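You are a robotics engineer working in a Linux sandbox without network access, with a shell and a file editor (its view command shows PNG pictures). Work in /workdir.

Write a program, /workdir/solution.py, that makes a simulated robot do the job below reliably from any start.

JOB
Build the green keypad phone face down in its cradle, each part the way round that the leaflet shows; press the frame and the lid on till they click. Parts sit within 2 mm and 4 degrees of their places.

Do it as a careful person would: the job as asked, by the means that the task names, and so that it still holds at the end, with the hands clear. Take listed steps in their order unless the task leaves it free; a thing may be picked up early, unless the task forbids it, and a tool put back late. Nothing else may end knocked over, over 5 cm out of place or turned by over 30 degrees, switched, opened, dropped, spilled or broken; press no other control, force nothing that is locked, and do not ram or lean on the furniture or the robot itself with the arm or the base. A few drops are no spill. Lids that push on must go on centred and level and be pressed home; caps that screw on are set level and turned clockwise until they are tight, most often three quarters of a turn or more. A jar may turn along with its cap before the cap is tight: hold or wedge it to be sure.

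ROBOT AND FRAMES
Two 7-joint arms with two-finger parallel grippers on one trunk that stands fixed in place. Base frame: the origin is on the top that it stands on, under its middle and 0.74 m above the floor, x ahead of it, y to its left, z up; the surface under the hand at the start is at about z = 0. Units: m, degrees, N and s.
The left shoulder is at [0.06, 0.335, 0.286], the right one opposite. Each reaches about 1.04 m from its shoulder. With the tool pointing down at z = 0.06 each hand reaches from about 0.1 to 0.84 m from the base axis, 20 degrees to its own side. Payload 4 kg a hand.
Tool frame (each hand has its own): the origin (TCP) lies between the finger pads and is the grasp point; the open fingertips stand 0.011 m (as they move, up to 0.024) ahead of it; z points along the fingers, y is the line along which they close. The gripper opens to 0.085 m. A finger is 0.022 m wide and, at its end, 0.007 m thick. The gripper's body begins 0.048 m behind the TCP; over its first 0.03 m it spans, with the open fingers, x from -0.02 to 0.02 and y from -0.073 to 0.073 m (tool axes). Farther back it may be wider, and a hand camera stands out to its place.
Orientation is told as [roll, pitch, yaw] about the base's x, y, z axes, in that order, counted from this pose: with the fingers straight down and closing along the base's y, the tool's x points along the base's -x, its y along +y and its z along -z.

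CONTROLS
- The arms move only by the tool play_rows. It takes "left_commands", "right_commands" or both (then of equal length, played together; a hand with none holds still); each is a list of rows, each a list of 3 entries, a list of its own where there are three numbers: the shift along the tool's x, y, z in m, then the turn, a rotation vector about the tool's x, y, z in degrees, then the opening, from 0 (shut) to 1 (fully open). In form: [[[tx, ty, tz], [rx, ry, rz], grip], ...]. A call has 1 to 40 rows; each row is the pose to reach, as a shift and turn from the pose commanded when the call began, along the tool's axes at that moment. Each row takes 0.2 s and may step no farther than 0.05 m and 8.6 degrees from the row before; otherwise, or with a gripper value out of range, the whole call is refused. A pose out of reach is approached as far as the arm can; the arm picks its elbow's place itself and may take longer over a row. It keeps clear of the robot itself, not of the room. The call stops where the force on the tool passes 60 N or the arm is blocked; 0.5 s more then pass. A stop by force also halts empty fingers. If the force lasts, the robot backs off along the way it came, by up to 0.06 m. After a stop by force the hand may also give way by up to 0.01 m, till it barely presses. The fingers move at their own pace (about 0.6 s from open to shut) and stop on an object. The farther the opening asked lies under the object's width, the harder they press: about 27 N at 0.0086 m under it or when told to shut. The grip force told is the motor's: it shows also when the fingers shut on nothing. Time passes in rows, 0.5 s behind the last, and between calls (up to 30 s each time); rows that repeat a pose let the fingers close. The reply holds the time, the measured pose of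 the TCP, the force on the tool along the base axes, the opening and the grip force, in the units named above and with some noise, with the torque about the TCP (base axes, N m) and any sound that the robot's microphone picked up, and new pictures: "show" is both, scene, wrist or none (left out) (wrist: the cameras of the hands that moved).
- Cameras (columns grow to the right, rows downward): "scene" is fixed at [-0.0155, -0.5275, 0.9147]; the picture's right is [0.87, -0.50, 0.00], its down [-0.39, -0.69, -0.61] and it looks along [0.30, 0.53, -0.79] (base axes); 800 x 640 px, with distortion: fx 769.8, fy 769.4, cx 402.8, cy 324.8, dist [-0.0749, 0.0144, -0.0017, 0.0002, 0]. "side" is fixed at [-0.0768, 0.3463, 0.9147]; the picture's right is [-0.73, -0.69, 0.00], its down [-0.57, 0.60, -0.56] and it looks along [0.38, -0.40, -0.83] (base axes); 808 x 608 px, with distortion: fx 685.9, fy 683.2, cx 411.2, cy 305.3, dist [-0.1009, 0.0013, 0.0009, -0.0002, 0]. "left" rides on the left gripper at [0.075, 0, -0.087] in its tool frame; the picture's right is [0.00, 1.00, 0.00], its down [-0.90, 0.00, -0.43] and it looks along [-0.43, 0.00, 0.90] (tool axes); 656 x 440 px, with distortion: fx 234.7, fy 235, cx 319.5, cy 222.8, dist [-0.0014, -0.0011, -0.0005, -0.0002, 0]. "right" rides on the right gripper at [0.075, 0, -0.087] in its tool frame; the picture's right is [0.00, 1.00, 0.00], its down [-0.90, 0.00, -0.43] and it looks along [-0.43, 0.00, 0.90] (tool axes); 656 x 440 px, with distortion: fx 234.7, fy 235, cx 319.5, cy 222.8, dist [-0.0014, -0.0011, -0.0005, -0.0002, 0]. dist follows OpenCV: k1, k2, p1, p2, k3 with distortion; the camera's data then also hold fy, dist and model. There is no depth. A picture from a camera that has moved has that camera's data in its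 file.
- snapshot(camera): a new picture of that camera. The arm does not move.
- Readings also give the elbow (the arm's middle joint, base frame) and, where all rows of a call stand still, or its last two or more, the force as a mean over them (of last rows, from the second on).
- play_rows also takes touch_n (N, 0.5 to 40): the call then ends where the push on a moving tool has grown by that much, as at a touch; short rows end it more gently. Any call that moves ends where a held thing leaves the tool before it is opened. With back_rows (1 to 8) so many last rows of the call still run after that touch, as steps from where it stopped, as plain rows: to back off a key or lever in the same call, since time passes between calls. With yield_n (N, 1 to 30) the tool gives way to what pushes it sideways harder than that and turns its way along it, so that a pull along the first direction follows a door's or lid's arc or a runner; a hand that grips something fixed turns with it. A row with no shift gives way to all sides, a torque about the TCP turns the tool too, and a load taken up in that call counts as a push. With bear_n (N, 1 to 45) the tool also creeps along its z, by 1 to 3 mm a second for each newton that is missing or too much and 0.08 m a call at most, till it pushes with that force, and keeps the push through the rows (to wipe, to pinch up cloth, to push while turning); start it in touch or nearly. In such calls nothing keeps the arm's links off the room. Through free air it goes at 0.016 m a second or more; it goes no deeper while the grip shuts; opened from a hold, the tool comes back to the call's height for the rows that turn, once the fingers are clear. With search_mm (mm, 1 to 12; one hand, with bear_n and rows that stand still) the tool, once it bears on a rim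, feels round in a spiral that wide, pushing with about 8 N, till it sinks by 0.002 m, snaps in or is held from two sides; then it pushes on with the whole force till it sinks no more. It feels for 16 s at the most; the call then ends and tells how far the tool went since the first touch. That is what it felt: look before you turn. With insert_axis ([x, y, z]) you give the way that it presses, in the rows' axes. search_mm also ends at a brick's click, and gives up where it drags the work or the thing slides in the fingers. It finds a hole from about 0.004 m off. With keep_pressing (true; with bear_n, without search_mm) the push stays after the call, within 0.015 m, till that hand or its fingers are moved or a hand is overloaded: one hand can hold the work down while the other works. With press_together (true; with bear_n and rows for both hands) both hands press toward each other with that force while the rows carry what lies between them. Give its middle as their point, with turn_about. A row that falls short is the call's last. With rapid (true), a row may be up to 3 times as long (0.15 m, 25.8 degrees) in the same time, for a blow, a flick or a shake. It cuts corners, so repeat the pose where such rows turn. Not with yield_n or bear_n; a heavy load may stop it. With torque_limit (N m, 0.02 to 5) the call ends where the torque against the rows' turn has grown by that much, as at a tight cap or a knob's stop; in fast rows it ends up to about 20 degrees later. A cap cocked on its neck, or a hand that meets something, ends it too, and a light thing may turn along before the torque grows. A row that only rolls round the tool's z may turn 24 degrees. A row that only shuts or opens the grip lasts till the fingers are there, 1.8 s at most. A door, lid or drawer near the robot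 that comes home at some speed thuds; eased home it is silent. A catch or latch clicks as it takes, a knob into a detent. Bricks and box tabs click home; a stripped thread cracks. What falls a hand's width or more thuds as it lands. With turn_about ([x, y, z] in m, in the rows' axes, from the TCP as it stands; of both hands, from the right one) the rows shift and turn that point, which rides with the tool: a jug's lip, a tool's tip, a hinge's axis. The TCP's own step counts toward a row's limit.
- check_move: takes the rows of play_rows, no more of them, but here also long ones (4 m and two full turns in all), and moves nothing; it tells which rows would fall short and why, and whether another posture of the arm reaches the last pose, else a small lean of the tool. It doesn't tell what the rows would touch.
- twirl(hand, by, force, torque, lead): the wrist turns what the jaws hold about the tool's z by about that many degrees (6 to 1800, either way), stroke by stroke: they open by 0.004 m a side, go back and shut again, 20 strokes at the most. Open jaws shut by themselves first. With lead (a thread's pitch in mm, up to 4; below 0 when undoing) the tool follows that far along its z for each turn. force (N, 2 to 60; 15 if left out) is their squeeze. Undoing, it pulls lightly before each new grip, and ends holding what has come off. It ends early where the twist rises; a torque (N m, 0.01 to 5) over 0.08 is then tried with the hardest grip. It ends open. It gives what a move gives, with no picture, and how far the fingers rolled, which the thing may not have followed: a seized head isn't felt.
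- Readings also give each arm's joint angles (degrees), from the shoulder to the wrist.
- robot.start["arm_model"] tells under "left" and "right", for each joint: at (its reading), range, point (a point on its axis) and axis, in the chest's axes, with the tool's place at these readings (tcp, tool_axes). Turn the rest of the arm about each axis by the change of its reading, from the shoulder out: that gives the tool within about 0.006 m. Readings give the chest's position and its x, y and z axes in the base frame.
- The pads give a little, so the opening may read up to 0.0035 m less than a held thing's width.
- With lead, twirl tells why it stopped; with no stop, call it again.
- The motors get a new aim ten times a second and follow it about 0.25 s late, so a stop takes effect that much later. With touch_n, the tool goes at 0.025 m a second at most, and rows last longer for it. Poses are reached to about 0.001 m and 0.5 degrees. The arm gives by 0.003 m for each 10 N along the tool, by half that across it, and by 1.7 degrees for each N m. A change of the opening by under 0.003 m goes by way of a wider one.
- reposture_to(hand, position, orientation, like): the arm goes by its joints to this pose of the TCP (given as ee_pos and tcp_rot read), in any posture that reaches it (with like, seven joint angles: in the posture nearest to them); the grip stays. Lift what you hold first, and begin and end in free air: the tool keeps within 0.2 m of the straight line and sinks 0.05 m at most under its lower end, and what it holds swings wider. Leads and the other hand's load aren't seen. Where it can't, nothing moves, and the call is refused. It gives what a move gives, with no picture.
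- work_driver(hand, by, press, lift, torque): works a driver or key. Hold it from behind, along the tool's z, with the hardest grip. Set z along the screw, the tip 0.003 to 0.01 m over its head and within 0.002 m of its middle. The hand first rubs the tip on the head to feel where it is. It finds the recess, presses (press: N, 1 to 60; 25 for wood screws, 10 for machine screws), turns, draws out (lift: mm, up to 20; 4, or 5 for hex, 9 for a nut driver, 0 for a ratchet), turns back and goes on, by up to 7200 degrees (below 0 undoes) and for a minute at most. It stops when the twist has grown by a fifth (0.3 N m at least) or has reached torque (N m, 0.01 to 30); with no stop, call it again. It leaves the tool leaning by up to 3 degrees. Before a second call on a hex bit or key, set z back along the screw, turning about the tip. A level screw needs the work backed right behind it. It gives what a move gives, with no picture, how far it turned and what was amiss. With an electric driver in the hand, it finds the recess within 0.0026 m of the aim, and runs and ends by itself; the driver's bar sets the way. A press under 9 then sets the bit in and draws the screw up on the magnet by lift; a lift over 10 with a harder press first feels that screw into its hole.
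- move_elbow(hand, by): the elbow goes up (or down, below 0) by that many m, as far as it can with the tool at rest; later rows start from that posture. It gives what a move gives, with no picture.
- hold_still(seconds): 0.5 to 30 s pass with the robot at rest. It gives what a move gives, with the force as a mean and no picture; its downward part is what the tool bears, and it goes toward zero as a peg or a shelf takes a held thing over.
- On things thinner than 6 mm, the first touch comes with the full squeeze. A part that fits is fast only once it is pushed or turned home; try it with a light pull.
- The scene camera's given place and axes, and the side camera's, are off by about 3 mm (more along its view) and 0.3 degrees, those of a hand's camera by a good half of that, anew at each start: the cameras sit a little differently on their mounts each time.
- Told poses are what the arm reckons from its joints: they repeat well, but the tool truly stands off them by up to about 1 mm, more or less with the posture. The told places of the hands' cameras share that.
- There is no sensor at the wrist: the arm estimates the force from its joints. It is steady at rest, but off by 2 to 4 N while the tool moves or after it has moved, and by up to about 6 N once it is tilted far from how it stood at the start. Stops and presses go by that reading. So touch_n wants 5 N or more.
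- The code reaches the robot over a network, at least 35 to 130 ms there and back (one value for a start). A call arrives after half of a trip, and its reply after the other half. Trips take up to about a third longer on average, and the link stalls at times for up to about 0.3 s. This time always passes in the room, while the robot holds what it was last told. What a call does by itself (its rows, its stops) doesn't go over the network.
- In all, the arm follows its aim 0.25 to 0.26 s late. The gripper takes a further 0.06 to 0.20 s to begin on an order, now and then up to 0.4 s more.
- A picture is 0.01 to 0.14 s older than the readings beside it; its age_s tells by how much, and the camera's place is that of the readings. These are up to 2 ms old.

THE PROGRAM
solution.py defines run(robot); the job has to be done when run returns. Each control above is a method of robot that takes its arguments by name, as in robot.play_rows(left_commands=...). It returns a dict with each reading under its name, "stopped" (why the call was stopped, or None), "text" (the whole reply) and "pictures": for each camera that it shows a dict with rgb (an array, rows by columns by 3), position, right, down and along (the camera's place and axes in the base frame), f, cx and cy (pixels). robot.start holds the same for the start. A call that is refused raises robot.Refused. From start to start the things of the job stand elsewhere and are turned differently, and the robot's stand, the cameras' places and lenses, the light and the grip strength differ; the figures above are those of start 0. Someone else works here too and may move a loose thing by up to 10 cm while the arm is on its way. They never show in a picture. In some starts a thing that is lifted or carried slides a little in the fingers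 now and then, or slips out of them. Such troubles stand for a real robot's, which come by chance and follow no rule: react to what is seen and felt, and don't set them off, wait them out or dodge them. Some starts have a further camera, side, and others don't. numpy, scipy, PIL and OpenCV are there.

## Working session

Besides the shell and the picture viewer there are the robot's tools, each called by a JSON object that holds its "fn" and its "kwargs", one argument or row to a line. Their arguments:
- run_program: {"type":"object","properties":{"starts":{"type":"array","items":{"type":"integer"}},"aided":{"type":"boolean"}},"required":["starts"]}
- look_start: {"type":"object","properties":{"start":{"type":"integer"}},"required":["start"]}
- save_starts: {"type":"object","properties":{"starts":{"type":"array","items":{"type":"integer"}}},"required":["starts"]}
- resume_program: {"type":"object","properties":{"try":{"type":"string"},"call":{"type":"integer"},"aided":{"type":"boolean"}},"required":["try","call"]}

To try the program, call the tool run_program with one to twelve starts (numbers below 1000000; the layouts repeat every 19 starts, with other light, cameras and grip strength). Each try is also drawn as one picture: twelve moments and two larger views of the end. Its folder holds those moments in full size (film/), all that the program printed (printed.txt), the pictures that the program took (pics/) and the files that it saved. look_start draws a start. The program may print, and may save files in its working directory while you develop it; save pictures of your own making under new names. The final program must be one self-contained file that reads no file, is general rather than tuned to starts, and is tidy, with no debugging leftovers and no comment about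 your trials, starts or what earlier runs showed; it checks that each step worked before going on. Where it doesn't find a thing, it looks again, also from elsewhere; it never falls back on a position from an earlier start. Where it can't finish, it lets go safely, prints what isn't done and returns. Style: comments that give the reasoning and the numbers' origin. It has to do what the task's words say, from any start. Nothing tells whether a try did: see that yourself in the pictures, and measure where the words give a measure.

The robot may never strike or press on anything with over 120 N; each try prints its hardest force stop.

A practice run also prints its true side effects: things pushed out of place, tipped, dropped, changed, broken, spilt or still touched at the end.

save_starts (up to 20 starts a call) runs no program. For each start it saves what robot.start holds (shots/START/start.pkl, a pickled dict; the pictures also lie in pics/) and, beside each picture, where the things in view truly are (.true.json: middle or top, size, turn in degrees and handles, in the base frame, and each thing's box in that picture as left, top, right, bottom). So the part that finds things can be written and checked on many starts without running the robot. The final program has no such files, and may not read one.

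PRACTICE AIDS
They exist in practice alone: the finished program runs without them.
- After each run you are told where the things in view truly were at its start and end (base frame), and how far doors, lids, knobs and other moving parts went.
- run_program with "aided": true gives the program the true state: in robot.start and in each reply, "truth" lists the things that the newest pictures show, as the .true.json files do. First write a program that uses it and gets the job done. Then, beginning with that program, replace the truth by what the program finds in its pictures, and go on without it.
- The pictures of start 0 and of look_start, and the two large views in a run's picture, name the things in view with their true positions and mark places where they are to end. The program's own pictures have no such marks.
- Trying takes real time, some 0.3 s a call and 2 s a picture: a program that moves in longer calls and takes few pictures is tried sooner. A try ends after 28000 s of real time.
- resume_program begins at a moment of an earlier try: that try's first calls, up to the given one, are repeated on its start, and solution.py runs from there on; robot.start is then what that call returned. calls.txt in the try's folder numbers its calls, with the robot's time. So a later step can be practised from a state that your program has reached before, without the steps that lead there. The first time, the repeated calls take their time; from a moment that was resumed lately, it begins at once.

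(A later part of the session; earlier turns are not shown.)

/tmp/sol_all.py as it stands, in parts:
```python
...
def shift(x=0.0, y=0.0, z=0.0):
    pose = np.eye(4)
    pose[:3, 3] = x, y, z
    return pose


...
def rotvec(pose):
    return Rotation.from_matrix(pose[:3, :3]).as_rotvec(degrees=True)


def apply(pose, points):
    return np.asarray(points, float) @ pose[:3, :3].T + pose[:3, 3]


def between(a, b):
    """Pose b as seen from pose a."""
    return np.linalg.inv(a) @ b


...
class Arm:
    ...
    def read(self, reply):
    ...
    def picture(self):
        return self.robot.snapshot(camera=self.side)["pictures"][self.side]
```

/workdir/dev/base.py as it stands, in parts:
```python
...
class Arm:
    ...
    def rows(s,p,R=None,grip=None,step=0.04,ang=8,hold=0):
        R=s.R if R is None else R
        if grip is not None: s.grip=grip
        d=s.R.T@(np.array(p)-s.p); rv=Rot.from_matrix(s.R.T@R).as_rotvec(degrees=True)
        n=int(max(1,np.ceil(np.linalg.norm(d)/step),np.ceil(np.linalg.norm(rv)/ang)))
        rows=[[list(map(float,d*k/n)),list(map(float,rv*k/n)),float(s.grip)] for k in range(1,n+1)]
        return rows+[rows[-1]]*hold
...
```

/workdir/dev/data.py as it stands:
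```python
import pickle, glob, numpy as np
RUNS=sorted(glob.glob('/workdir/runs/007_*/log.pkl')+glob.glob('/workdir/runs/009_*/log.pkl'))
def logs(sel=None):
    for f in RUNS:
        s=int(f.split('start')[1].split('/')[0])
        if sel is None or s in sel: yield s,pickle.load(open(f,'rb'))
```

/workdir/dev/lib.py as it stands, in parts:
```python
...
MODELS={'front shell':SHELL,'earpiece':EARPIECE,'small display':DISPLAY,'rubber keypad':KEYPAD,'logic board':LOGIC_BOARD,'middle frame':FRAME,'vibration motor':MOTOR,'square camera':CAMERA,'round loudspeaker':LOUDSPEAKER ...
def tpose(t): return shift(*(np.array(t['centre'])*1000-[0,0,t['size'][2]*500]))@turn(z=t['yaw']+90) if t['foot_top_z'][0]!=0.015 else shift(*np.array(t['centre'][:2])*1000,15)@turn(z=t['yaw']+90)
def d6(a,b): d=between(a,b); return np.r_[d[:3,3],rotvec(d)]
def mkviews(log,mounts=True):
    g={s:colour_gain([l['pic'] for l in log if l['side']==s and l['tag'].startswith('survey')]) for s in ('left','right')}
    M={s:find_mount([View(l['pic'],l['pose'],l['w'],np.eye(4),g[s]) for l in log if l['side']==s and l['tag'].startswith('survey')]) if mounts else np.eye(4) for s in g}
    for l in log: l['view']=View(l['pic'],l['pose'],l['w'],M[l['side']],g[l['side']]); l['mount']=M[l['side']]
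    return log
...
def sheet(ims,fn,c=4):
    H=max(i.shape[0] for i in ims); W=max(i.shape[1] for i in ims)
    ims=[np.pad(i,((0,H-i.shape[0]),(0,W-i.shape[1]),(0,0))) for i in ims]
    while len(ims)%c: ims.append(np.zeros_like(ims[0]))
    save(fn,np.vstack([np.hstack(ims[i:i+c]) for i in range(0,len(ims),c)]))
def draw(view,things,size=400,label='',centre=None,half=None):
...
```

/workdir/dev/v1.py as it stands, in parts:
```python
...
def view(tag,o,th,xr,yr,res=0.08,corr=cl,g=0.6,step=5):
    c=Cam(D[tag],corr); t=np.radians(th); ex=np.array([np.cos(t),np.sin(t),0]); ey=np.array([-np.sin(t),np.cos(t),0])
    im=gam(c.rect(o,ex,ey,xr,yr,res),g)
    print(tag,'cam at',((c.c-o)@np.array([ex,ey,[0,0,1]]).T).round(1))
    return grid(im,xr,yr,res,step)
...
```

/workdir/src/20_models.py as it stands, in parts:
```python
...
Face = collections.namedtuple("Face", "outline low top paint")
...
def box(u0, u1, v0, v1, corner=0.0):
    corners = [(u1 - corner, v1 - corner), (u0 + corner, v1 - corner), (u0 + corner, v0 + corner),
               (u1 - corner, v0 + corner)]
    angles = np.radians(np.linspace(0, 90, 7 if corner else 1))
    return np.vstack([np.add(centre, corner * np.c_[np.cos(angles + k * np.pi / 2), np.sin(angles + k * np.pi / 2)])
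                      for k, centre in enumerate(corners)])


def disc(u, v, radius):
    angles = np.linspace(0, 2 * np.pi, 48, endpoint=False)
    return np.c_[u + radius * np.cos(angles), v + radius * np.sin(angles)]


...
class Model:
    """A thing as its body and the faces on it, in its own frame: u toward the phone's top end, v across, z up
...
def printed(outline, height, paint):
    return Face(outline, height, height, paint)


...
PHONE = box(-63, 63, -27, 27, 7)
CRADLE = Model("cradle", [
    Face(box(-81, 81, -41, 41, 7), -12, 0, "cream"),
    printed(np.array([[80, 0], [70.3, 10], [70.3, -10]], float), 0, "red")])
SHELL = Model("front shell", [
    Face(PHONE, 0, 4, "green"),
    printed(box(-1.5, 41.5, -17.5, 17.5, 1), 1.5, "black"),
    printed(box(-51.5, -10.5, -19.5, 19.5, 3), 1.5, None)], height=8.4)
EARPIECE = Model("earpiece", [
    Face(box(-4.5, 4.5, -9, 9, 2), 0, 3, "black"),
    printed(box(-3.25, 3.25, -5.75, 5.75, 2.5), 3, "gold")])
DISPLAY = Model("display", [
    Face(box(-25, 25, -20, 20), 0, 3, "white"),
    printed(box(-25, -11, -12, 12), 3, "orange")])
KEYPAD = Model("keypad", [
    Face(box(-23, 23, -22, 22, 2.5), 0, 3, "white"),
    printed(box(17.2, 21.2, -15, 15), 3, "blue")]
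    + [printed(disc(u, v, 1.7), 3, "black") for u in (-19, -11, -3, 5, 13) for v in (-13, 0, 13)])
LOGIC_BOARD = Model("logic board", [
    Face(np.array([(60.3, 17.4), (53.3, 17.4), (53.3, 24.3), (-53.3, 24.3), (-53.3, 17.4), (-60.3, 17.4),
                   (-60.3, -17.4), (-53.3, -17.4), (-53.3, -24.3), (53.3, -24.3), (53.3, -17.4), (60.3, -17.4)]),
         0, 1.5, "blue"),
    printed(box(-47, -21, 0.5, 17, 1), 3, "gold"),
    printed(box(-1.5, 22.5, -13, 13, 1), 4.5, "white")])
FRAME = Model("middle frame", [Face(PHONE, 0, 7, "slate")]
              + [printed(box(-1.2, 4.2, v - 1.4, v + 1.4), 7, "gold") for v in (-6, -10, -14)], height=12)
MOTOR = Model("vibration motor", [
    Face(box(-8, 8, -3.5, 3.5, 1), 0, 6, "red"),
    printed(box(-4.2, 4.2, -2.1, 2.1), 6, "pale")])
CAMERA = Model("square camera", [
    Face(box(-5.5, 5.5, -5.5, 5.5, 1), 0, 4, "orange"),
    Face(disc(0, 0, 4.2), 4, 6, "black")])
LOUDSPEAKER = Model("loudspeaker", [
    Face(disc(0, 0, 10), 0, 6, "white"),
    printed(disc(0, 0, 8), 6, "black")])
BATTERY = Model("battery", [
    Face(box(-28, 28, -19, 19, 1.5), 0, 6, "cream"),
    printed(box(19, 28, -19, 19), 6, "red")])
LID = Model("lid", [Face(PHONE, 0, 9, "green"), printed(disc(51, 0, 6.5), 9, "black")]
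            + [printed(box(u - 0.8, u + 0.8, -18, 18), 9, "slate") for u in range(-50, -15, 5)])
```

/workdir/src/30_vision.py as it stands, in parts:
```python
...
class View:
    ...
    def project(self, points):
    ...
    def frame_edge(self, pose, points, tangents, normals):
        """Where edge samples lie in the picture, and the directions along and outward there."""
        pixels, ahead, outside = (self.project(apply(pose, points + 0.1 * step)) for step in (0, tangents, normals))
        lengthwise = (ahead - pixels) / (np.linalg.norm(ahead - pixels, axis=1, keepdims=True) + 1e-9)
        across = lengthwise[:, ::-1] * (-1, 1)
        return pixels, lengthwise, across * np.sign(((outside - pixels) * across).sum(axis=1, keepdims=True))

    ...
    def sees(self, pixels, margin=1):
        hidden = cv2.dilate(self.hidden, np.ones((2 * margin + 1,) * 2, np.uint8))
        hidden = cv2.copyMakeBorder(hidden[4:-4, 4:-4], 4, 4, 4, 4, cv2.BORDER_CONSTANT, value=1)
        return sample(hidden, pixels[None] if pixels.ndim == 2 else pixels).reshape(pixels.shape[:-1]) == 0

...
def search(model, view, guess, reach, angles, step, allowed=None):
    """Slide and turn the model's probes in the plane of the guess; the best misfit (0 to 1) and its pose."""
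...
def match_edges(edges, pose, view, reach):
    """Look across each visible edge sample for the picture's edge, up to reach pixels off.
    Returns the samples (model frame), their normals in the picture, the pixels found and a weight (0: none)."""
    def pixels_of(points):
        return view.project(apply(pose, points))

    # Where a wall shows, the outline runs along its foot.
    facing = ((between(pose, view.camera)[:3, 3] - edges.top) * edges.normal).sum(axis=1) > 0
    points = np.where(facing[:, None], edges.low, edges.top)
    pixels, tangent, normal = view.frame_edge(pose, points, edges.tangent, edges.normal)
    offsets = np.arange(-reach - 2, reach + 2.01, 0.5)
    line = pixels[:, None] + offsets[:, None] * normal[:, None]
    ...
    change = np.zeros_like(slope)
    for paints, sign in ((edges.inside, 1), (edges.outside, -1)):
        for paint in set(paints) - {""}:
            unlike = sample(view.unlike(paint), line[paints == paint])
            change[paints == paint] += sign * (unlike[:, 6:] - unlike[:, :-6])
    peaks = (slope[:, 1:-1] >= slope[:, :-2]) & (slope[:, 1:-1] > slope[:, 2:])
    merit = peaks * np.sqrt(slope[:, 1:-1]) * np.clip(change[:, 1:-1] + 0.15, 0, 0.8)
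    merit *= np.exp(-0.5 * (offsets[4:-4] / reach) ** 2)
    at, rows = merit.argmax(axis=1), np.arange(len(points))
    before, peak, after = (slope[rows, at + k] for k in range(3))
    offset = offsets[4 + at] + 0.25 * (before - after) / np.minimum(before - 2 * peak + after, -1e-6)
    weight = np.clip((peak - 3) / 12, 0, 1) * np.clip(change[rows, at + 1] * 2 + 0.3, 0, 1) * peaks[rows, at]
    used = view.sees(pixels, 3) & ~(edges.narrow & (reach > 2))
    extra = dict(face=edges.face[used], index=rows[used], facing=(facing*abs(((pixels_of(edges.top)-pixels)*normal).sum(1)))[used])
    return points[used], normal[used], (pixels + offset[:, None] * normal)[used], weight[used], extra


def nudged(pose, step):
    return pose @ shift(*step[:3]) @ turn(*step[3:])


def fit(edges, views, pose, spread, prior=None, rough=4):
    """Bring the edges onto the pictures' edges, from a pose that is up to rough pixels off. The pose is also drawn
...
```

View /workdir/out/a.png

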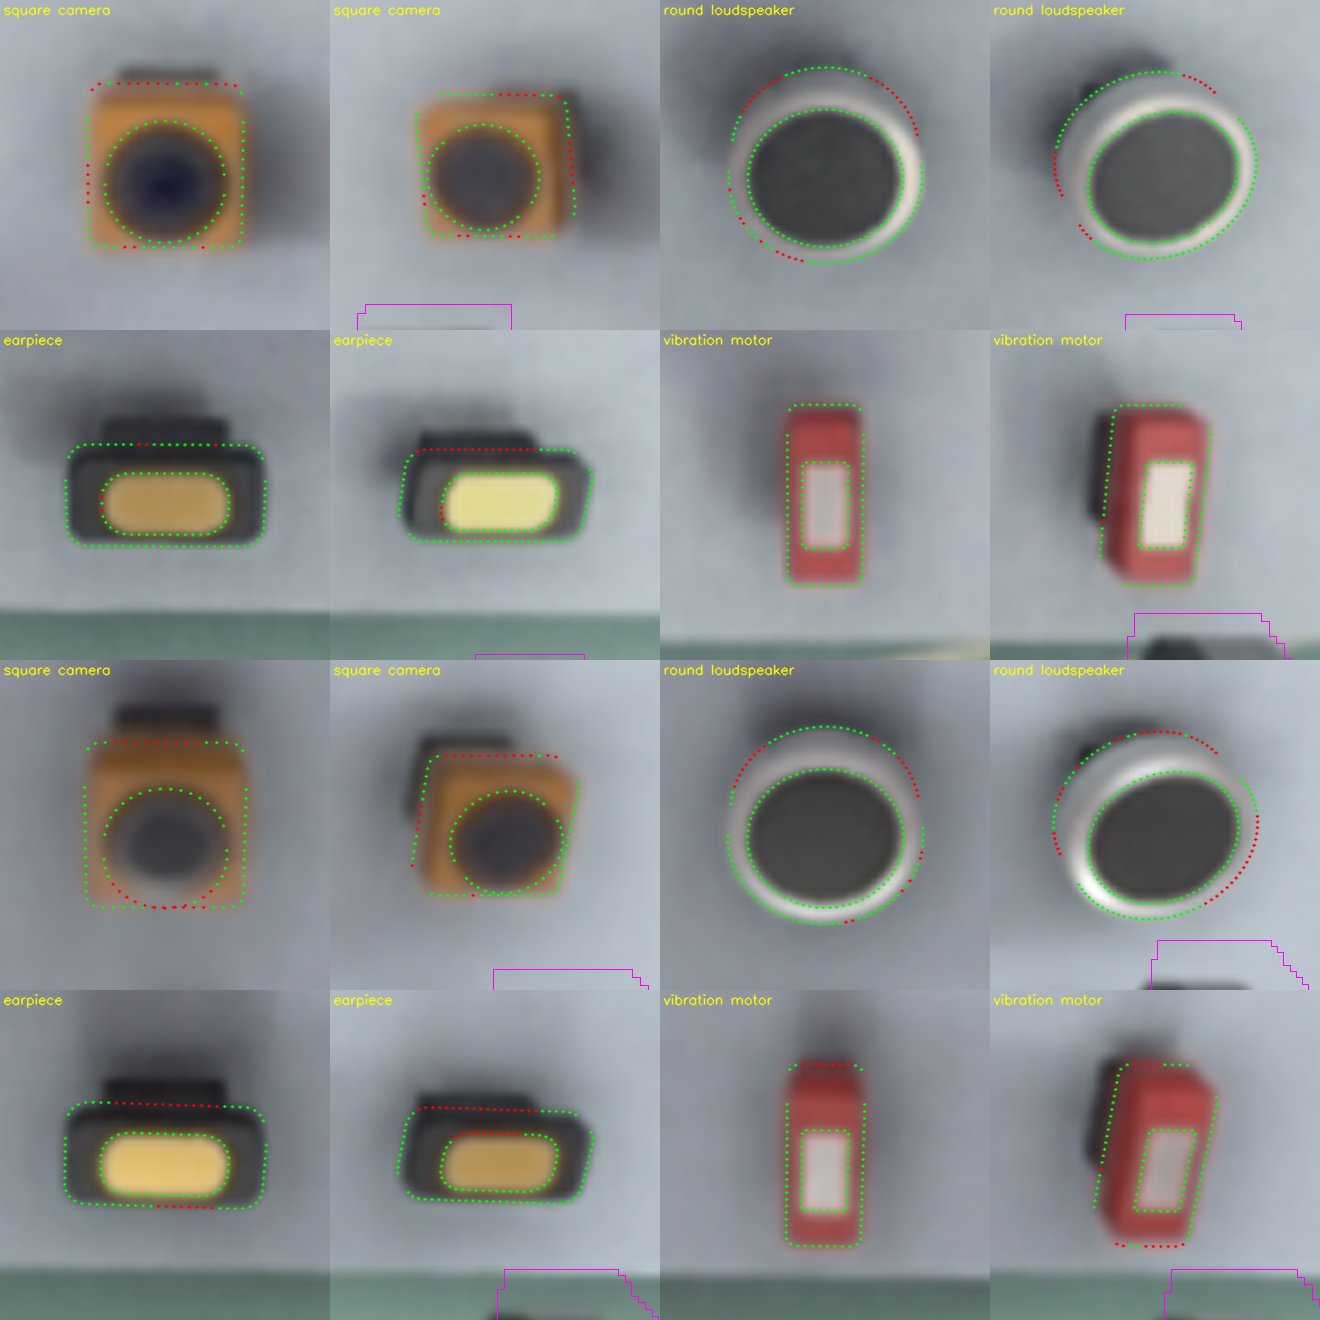

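```bash
cd /workdir; python - <<'EOF'
s=open('src/30_vision.py').read()
s=s.replace('''    def pixels_of(points):
        return view.project(apply(pose, points))

    # Where a wall shows, the outline runs along its foot.
    facing = ((between(pose, view.camera)[:3, 3] - edges.top) * edges.normal).sum(axis=1) > 0
    points = np.where(facing[:, None], edges.low, edges.top)
    pixels, tangent, normal = view.frame_edge(pose, points, edges.tangent, edges.normal)
''','''    pixels, tangent, normal = view.frame_edge(pose, edges.top, edges.tangent, edges.normal)
    # Where a wall shows, its top, its foot and its shadow lie side by side and cannot be told apart.
    wall = ((view.project(apply(pose, edges.low)) - pixels) * normal).sum(axis=1)
''')
s=s.replace('''    at, rows = merit.argmax(axis=1), np.arange(len(points))''','''    at, rows = merit.argmax(axis=1), np.arange(len(pixels))''')
s=s.replace('''    used = view.sees(pixels, 3) & ~(edges.narrow & (reach > 2))
    extra = dict(face=edges.face[used], index=rows[used], facing=(facing*abs(((pixels_of(edges.top)-pixels)*normal).sum(1)))[used])
    return points[used], normal''','''    used = view.sees(pixels, 3) & (wall < 0.5) & ~(edges.narrow & (reach > 2))
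    extra = dict(face=edges.face[used], index=rows[used])
    return edges.top[used], normal''')
open('src/30_vision.py','w').write(s)
s=open('src/20_models.py').read()
s=s.replace('''    Face(box(-5.5, 5.5, -5.5, 5.5, 1), 0, 4, "orange"),
    Face(disc(0, 0, 4.2), 4, 6, "black")])''','''    Face(box(-5.5, 5.5, -5.5, 5.5, 1), 0, 6, "orange"),
    printed(disc(0, 0, 4.1), 6, "black")])''')
open('src/20_models.py','w').write(s)
EOF
cat > dev/ba.py <<'EOF'
# per-face corrections (+u,-u,+v,-v,z) of a model from many multi-view observations
from lib import *
def adjust(m,obs,group=lambda f:f,body=(0.05,0.05,0.05,0.05,0.7)):
    G=max(group(f) for f in range(len(m.faces)))+1; n=5*G
    H=np.zeros((n,n)); b=np.zeros(n); rms=[]
    for vs,p,prior,spread in obs:
        Js=[];rs=[];ws=[]
        for v in vs:
            P,N,F,W,x=match_edges(m.edges,p,v,2); f=lambda p,P=P:((v.project(apply(p,P))-F)*N).sum(1); r=f(p)
            if not len(P): continue
            nn=m.edges.normal[x['index']]; k=(f(p,P+0.1*nn)-r)/0.1; kz=(f(p,P+[0,0,0.1])-r)/0.1
            J=np.zeros((len(P),6+n)); J[:,:6]=np.array([(f(nudged(p,s))-r)/0.01 for s in np.eye(6)*0.01]).T
            for i,fa in enumerate(x['face']):
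                g=6+5*group(fa); a,c=nn[i,:2]
                J[i,g:g+5]=k[i]*a*a*(a>0),k[i]*a*a*(a<0),k[i]*c*c*(c>0),k[i]*c*c*(c<0),kz[i]
            Js.append(J); rs.append(r); ws.append(W*np.clip(1-(r/1.5)**2,0,1)**2*20/len(P)/0.25**2)
        J,r,w=np.vstack(Js),np.concatenate(rs),np.concatenate(ws); rms.append(np.sqrt((w*r*r).sum()/w.sum()))
        A=J.T@(J*w[:,None]); g=-J.T@(w*r); s=np.array(spread,float); A[:6,:6]+=np.diag(s**-2); g[:6]-=d6(prior,p)/s**2
        K=A[6:,:6]@np.linalg.inv(A[:6,:6]); H+=A[6:,6:]-K@A[:6,6:]; b+=g[6:]-K@g[:6]
    s=np.r_[body,[1,1,1,1,1.0]*(G-1)]; H+=np.diag(s**-2.); C=np.linalg.inv(H); x=C@b
    print(m.name,len(obs),'rms %.2f'%np.mean(rms))
    for g in range(G): print('   face',g,x[5*g:5*g+5],'sd z %.2f'%np.sqrt(C[5*g+4,5*g+4]))
if __name__=='__main__':
  O=collections.defaultdict(list)
  for s,log in logs():
    mkviews(log); tags={l['tag']:l for l in log}
    for n,m in MODELS.items():
        if n not in tags or n+'/side' not in tags: continue
        l=tags[n]; T=tpose(l['truth'][n]); vs=[tags[n+k]['view'] for k in ('','/side','/low') if n+k in tags]
        c,p=search(m,vs[0],T,6,np.arange(-4,5,2),0.5 if m.small else 1.0)
        loose=n in('middle frame','battery lid')
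        if loose and abs(T[2,3])>0.3: continue
        sp=(5,5,0.8,0.15,0.15,5); pr=p
        p,sup=fit(m.edges,vs,p,sp,rough=4)
        if sup>0.5: O[n].append((vs,p,pr,sp))
  for n,o in O.items(): adjust(MODELS[n],o,lambda f:min(f,{'middle frame':1}.get(n,2)))
EOF
python dev/ba.py
```

```text
front shell 13 rms 0.44
   face 0 [ 0.06  0.04  0.01 -0.01  0.28] sd z 0.21
   face 1 [ 0.55  0.06  0.32  0.44 -0.01] sd z 0.22
   face 2 [ 0.3   0.09  0.26  0.4  -0.03] sd z 0.24
earpiece 13 rms 0.33
   face 0 [ 0.01  0.04 -0.04 -0.03 -0.26] sd z 0.22
   face 1 [-0.13 -0.26 -0.24 -0.2   0.25] sd z 0.22
display 13 rms 0.29
   face 0 [ 0.    0.   -0.14 -0.14  0.02] sd z 0.21
   face 1 [ 0.25 -0.26 -0.04 -0.05  0.58] sd z 0.22
keypad 12 rms 0.29
   face 0 [-0.    0.   -0.01 -0.    0.13] sd z 0.22
   face 1 [-0.02 -0.14 -0.07 -0.05  0.46] sd z 0.27
   face 2 [-0.18 -0.23 -0.2  -0.24  0.32] sd z 0.22
logic board 13 rms 0.33
   face 0 [0.02 0.   0.14 0.14 0.28] sd z 0.21
   face 1 [-0.65  0.52  0.35 -0.06 -0.13] sd z 0.28
   face 2 [-0.39  0.32 -0.1  -0.05  0.58] sd z 0.22
vibration motor 12 rms 0.27
   face 0 [-0.05 -0.03  0.09  0.09 -0.42] sd z 0.22
   face 1 [-0.21  0.   -0.1  -0.03 -0.07] sd z 0.22
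square camera 13 rms 0.37
   face 0 [ 0.01  0.03  0.    0.01 -0.68] sd z 0.22
   face 1 [ 0.19  0.03  0.16  0.25 -0.  ] sd z 0.22
loudspeaker 13 rms 0.34
   face 0 [-0.02 -0.05 -0.1  -0.11 -0.38] sd z 0.22
   face 1 [-0.24 -0.16 -0.14 -0.16  0.07] sd z 0.21
battery 13 rms 0.32
   face 0 [0.   0.02 0.01 0.02 0.12] sd z 0.22
   face 1 [-0.2  -0.03 -0.07 -0.31 -0.46] sd z 0.24
middle frame 6 rms 0.27
   face 0 [ 0.02  0.04  0.02  0.02 -0.  ] sd z 0.29
   face 1 [ 0.21 -0.42 -0.12 -0.21  0.33] sd z 0.31
```

```bash
cd /workdir; python - <<'EOF'
s=open('src/20_models.py').read()
a=s.index('SHELL = Model'); b=s.index('LID = Model')
s=s[:a]+'''SHELL = Model("front shell", [
    Face(PHONE, 0, 4.3, "green"),
    printed(box(-1.5, 42, -17.9, 17.9, 1), 1.5, "black"),
    printed(box(-51.6, -10.2, -19.8, 19.8, 3), 1.5, None)], height=8.4)
EARPIECE = Model("earpiece", [
    Face(box(-4.5, 4.5, -9, 9, 2), 0, 2.8, "black"),
    printed(box(-3.05, 3.05, -5.5, 5.5, 2.5), 3.2, "gold")])
DISPLAY = Model("display", [
    Face(box(-25, 25, -19.9, 19.9), 0, 3, "white"),
    printed(box(-24.8, -10.8, -12, 12), 3.4, "orange")])
KEYPAD = Model("keypad", [
    Face(box(-23, 23, -22, 22, 2.5), 0, 3, "white"),
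    printed(box(17.3, 21.2, -15, 15), 3.3, "blue")]
    + [printed(disc(u, v, 1.5), 3.2, "black") for u in (-19, -11, -3, 5, 13) for v in (-13, 0, 13)])
LOGIC_BOARD = Model("logic board", [
    Face(np.array([(60.3, 17.5), (53.3, 17.5), (53.3, 24.45), (-53.3, 24.45), (-53.3, 17.5), (-60.3, 17.5),
                   (-60.3, -17.5), (-53.3, -17.5), (-53.3, -24.45), (53.3, -24.45), (53.3, -17.5), (60.3, -17.5)]),
         0, 1.7, "blue"),
    printed(box(-47.5, -21.6, 0.5, 17.3, 1), 2.8, "gold"),
    printed(box(-1.8, 22.1, -12.9, 12.9, 1), 5, "white")])
FRAME = Model("middle frame", [Face(PHONE, 0, 7, "slate")]
              + [printed(box(-0.8, 4.4, v - 1.25, v + 1.25), 7.3, "gold") for v in (-6, -10, -14)], height=12)
MOTOR = Model("vibration motor", [
    Face(box(-8, 8, -3.5, 3.5, 1), 0, 5.7, "red"),
    printed(box(-4.1, 4.1, -2.05, 2.05), 6, "pale")])
CAMERA = Model("square camera", [
    Face(box(-5.5, 5.5, -5.5, 5.5, 1), 0, 5.4, "orange"),
    printed(disc(0, 0, 4.25), 6, "black")])
LOUDSPEAKER = Model("loudspeaker", [
    Face(disc(0, 0, 10), 0, 5.7, "white"),
    printed(disc(0, 0, 7.85), 6, "black")])
BATTERY = Model("battery", [
    Face(box(-28, 28, -19, 19, 1.5), 0, 6, "cream"),
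    printed(box(19, 27.8, -18.8, 18.8), 6, "red")])
'''+s[b:]
open('src/20_models.py','w').write(s)
EOF
cat > dev/g7.py <<'EOF'
from lib import *
ims=[]; import ba; O=[]
for s,log in logs():
    mkviews(log); T=log[-1]['truth']
    cr=(np.array(T['front parts board']['centre'])+T['rear parts board']['centre'])*500+[25,0,0]; cr[2]=12
    for side in ('left','right'):
        ls=[l for l in log if l['side']==side and l['tag'].startswith('cradle')]; out=[]
        for l in ls:
            c,p=search(CRADLE,l['view'],shift(*cr),60,np.arange(-20,21,2),2.0)
            p,sup=fit(CRADLE.edges,[l['view']],p,(5,5,3,0.3,0.3,5),rough=6); out.append(np.r_[p[:3,3],rotvec(p),sup,c])
            if sup>0.5: O.append(([l['view']],p,shift(z=12-p[2,3])@p,(5,5,0.8,0.15,0.15,5)))
            if s in (0,4,9) and l['tag']=='cradle1': ims.append(draw(l['view'],[(CRADLE,p)],500,str(s)))
        if s<10: print(s,side,*out)
sheet(ims,'out/a.png',3); ba.adjust(CRADLE,O,body=(1,1,1,1,1))
EOF
rm -f out/a.png; python dev/g7.py
```

```text
1 left [348.47  78.96  15.6   -0.03  -0.2   -0.16   0.81   0.09] [352.71  77.69  15.48   0.08  -0.01  -0.2    1.     0.24]
1 right [351.37  81.88  16.54  -0.58   0.12  -0.52   0.93   0.12] [354.01  80.77  18.22   0.07  -0.22  -0.54   1.     0.27]
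4 left [298.12 -71.57  15.62  -0.06  -0.23  -0.22   0.82   0.06] [299.4  -70.51  15.65   0.04   0.04  -0.29   1.     0.24]
4 right [298.7  -70.71  15.16  -0.15   0.03  -0.1    0.82   0.08] [301.26 -71.36  15.2    0.05   0.28  -0.07   1.     0.24]
8 left [350.41  78.48  14.45   0.19  -0.57   0.12   0.74   0.04] [349.87  80.11  14.45   0.08  -0.82   0.16   0.83   0.06]
8 right [350.49  79.16  13.54  -0.2    0.05   0.07   0.89   0.13] [350.77  78.67  14.59   0.22  -0.48   0.08   0.89   0.07]
0 left [349.55 -20.4   15.36   0.03  -0.06  -0.13   0.78   0.02] [350.91 -18.29  15.29  -0.11   0.01  -0.2    0.93   0.12]
0 right [350.57 -19.29  15.5   -0.23  -0.25  -0.16   0.79   0.04] [351.94 -19.88  15.69  -0.03  -0.09  -0.03   0.99   0.23]
5 left [349.17 -19.24  13.31   0.1    0.01  -0.03   0.96   0.14] [350.69 -20.65  14.55   0.04   0.14  -0.07   1.     0.25]
5 right [348.45 -18.47  14.24  -0.6    0.73   0.04   0.9    0.1 ] [350.93 -18.95  14.74  -0.03   0.21  -0.03   1.     0.26]
9 left [349.04 -71.64  14.89   0.1   -0.4   -0.15   0.79   0.04] [349.99 -70.66  15.26  -0.12   0.12  -0.13   0.95   0.12]
9 right [349.03 -68.83  16.13   0.03  -0.01  -0.14   0.77   0.05] [351.71 -70.37  16.04   0.05   0.11  -0.2    0.93   0.1 ]
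cradle 48 rms 0.20
   face 0 [-0.86 -0.75 -0.2  -0.15  3.91] sd z 0.24
   face 1 [-1.29  1.05 -0.61 -0.6   4.2 ] sd z 0.32
```

View /workdir/out/a.png

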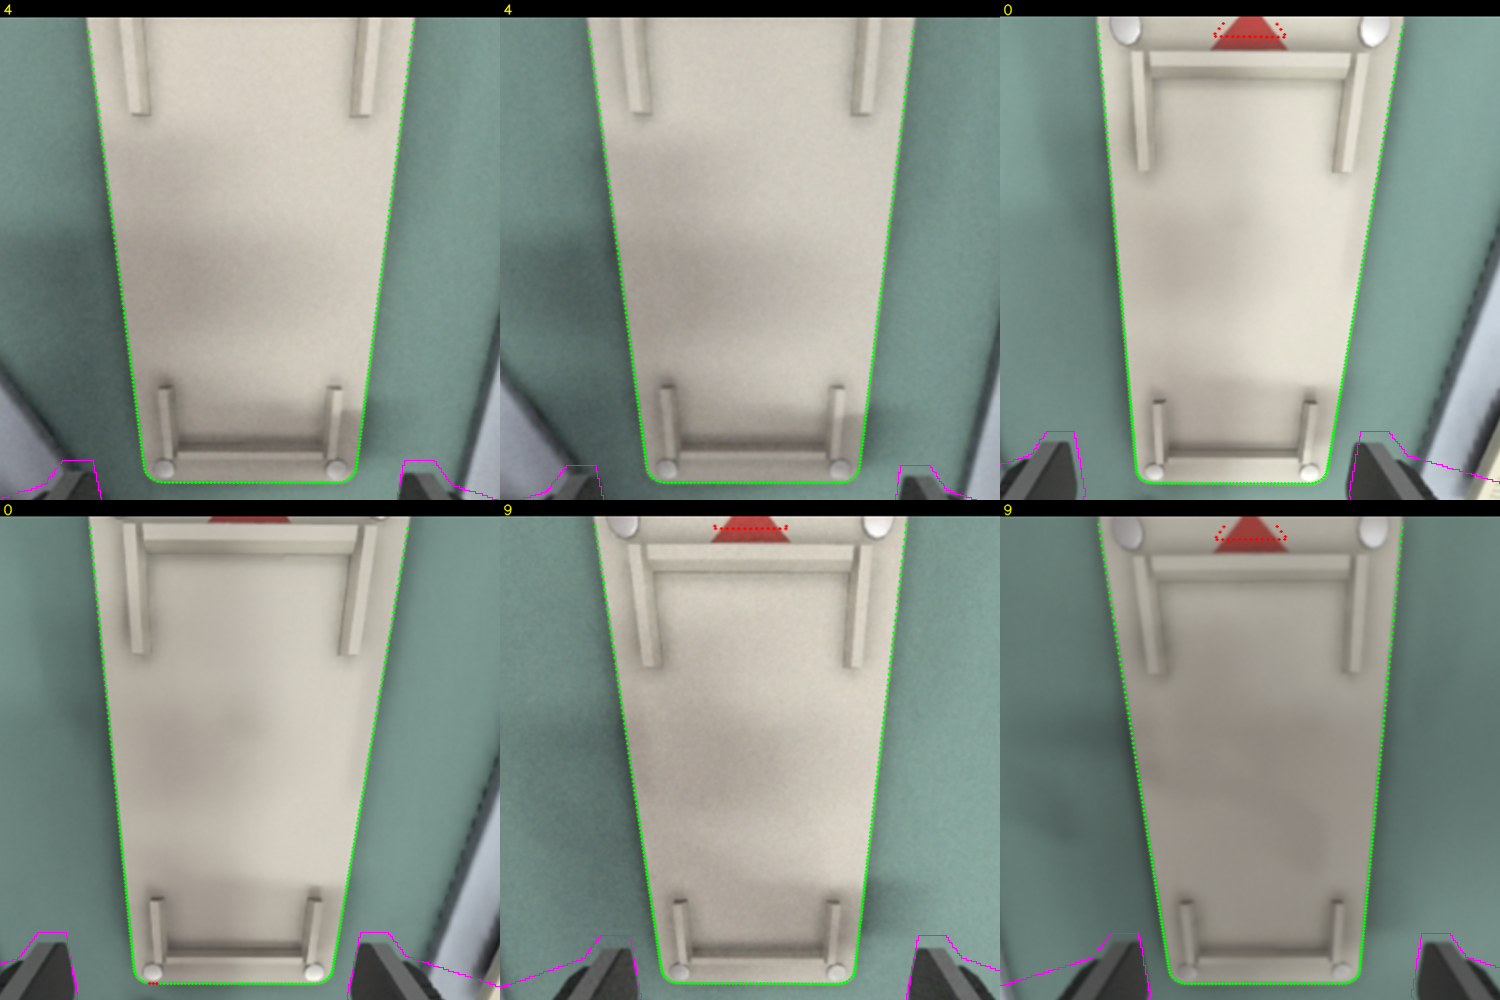

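```bash
cd /workdir; cat > dev/g7.py <<'EOF'
from lib import *
import ba
L,W,R,t0,t1,tw=map(float,sys.argv[1:7])
CRADLE = Model("cradle", [Face(box(-L, L, -W, W, R), -12, 0, "cream"), printed(np.array([[t1, 0], [t0, tw], [t0, -tw]], float), 0, "red")])
O=[];Z=[];ims=[]
for s,log in logs():
    mkviews(log); T=log[-1]['truth']
    cr=(np.array(T['front parts board']['centre'])+T['rear parts board']['centre'])*500+[25,0,0]; cr[2]=12
    for side in ('left','right'):
        ls=[l['view'] for l in log if l['side']==side and l['tag'] in ('cradle0','survey70','survey-140')]
        if len(ls)<2: continue
        c,p=search(CRADLE,ls[1],shift(*cr),60,np.arange(-20,21,2),2.0)
        p,sup=fit(CRADLE.edges,ls[1:],p,(5,5,3,0.3,0.3,5),rough=6); Z.append(p[2,3])
        if s==0: ims.append(draw(ls[1],[(CRADLE,p)],700,str(s)))
        p,sup=fit(CRADLE.edges,ls,p,(5,5,3,0.3,0.3,5),rough=3)
        if sup>0.5: O.append((ls,p,p,(5,5,10,0.15,0.15,5)))
print(np.mean(Z),np.std(Z),np.mean([o[1][2,3] for o in O]))
sheet(ims,'out/a.png',2); ba.adjust(CRADLE,O,body=(3,3,3,3,0.01))
EOF
python dev/g7.py 82.5 42 7 70 80 10; python dev/g7.py 81 41 7 69 79 10; grep -n -i "touch\|z=" runs/003_start0/printed.txt | head -20
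```

```text
11.672765703945693 0.6229029823588103 11.571520884190438
cradle 22 rms 0.28
   face 0 [-0.35 -0.37 -0.19  0.13 -0.  ] sd z 0.01
   face 1 [ 0.2   0.05 -0.1   0.3   0.33] sd z 0.19
14.495046991827717 1.2714757047933278 15.129339872749505
cradle 22 rms 0.28
   face 0 [ 0.57  0.2   0.22  0.55 -0.  ] sd z 0.01
   face 1 [ 0.58 -0.55  0.06  0.53  0.35] sd z 0.16
```

```bash
cd /workdir; sed -i 's/Face(box(-81, 81, -41, 41, 7), -12, 0, "cream")/Face(box(-82.15, 82.15, -41.9, 41.9, 7), -12, 0, "cream")/; s/np.array(\[\[80, 0\], \[70.3, 10\], \[70.3, -10\]\], float), 0, "red"/np.array([[80, 0], [70, 10], [70, -10]], float), 0.3, "red"/' src/20_models.py; cat > dev/g8.py <<'EOF'
from lib import *
# mean rectified top view over many starts, at a given height in the part's frame
def rect(v,p,z,U=70,V=33,k=10):
    us,vs=np.meshgrid(np.arange(-U*k,U*k)/k,-np.arange(-V*k,V*k)/k)
    px=v.project(apply(p,np.stack([us,vs,np.full_like(us,z)],-1))).astype(np.float32)
    im=cv2.remap(v.picture['rgb'].astype(np.float32),px[...,0],px[...,1],cv2.INTER_CUBIC); return im, v.sees(px)
def grid(im,U=70,V=33,k=10):
    for u in range(-60,61,10): cv2.line(im,((u+U)*k,0),((u+U)*k,12),(255,255,0),1); cv2.putText(im,str(u),((u+U)*k+2,24),0,0.4,(255,255,0),1)
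    for v in range(-30,31,10): cv2.line(im,(0,(V-v)*k),(12,(V-v)*k),(255,255,0),1); cv2.putText(im,str(v),(14,(V-v)*k+4),0,0.4,(255,255,0),1)
    return im
if __name__=='__main__':
  A=collections.defaultdict(list)
  for s,log in logs():
    mkviews(log); tags={l['tag']:l for l in log}
    for n,z in (('front shell',3.0),('middle frame',8.0)):
        if n+'/side' not in tags: continue
        m=MODELS[n]; l=tags[n]; T=tpose(l['truth'][n]); vs=[tags[n+k]['view'] for k in ('','/side')]
        c,p=search(m,vs[0],T,8,np.arange(-4,5,2),1.0); p,sup=fit(m.edges,vs,p,(5,5,5,4,4,5),rough=6)
        cam=between(p,vs[0].camera)[:3,3]
        if sup>0.6 and cam[0]>20: im,ok=rect(vs[0],p,z); A[n].append(im/np.median(im[200:460,300:1100])*np.where(ok,1,np.nan)[...,None]); print(s,n,cam,sup)
  ims=[grid(np.clip(np.nan_to_num(np.nanmean(a,0))*g,0,255).astype(np.uint8)) for a,g in zip(A.values(),(90,110))]
  sheet(ims,'out/a.png',1)
EOF
rm -f out/a.png; python dev/g8.py 2>/dev/null | wc -l
```

```text
24
```

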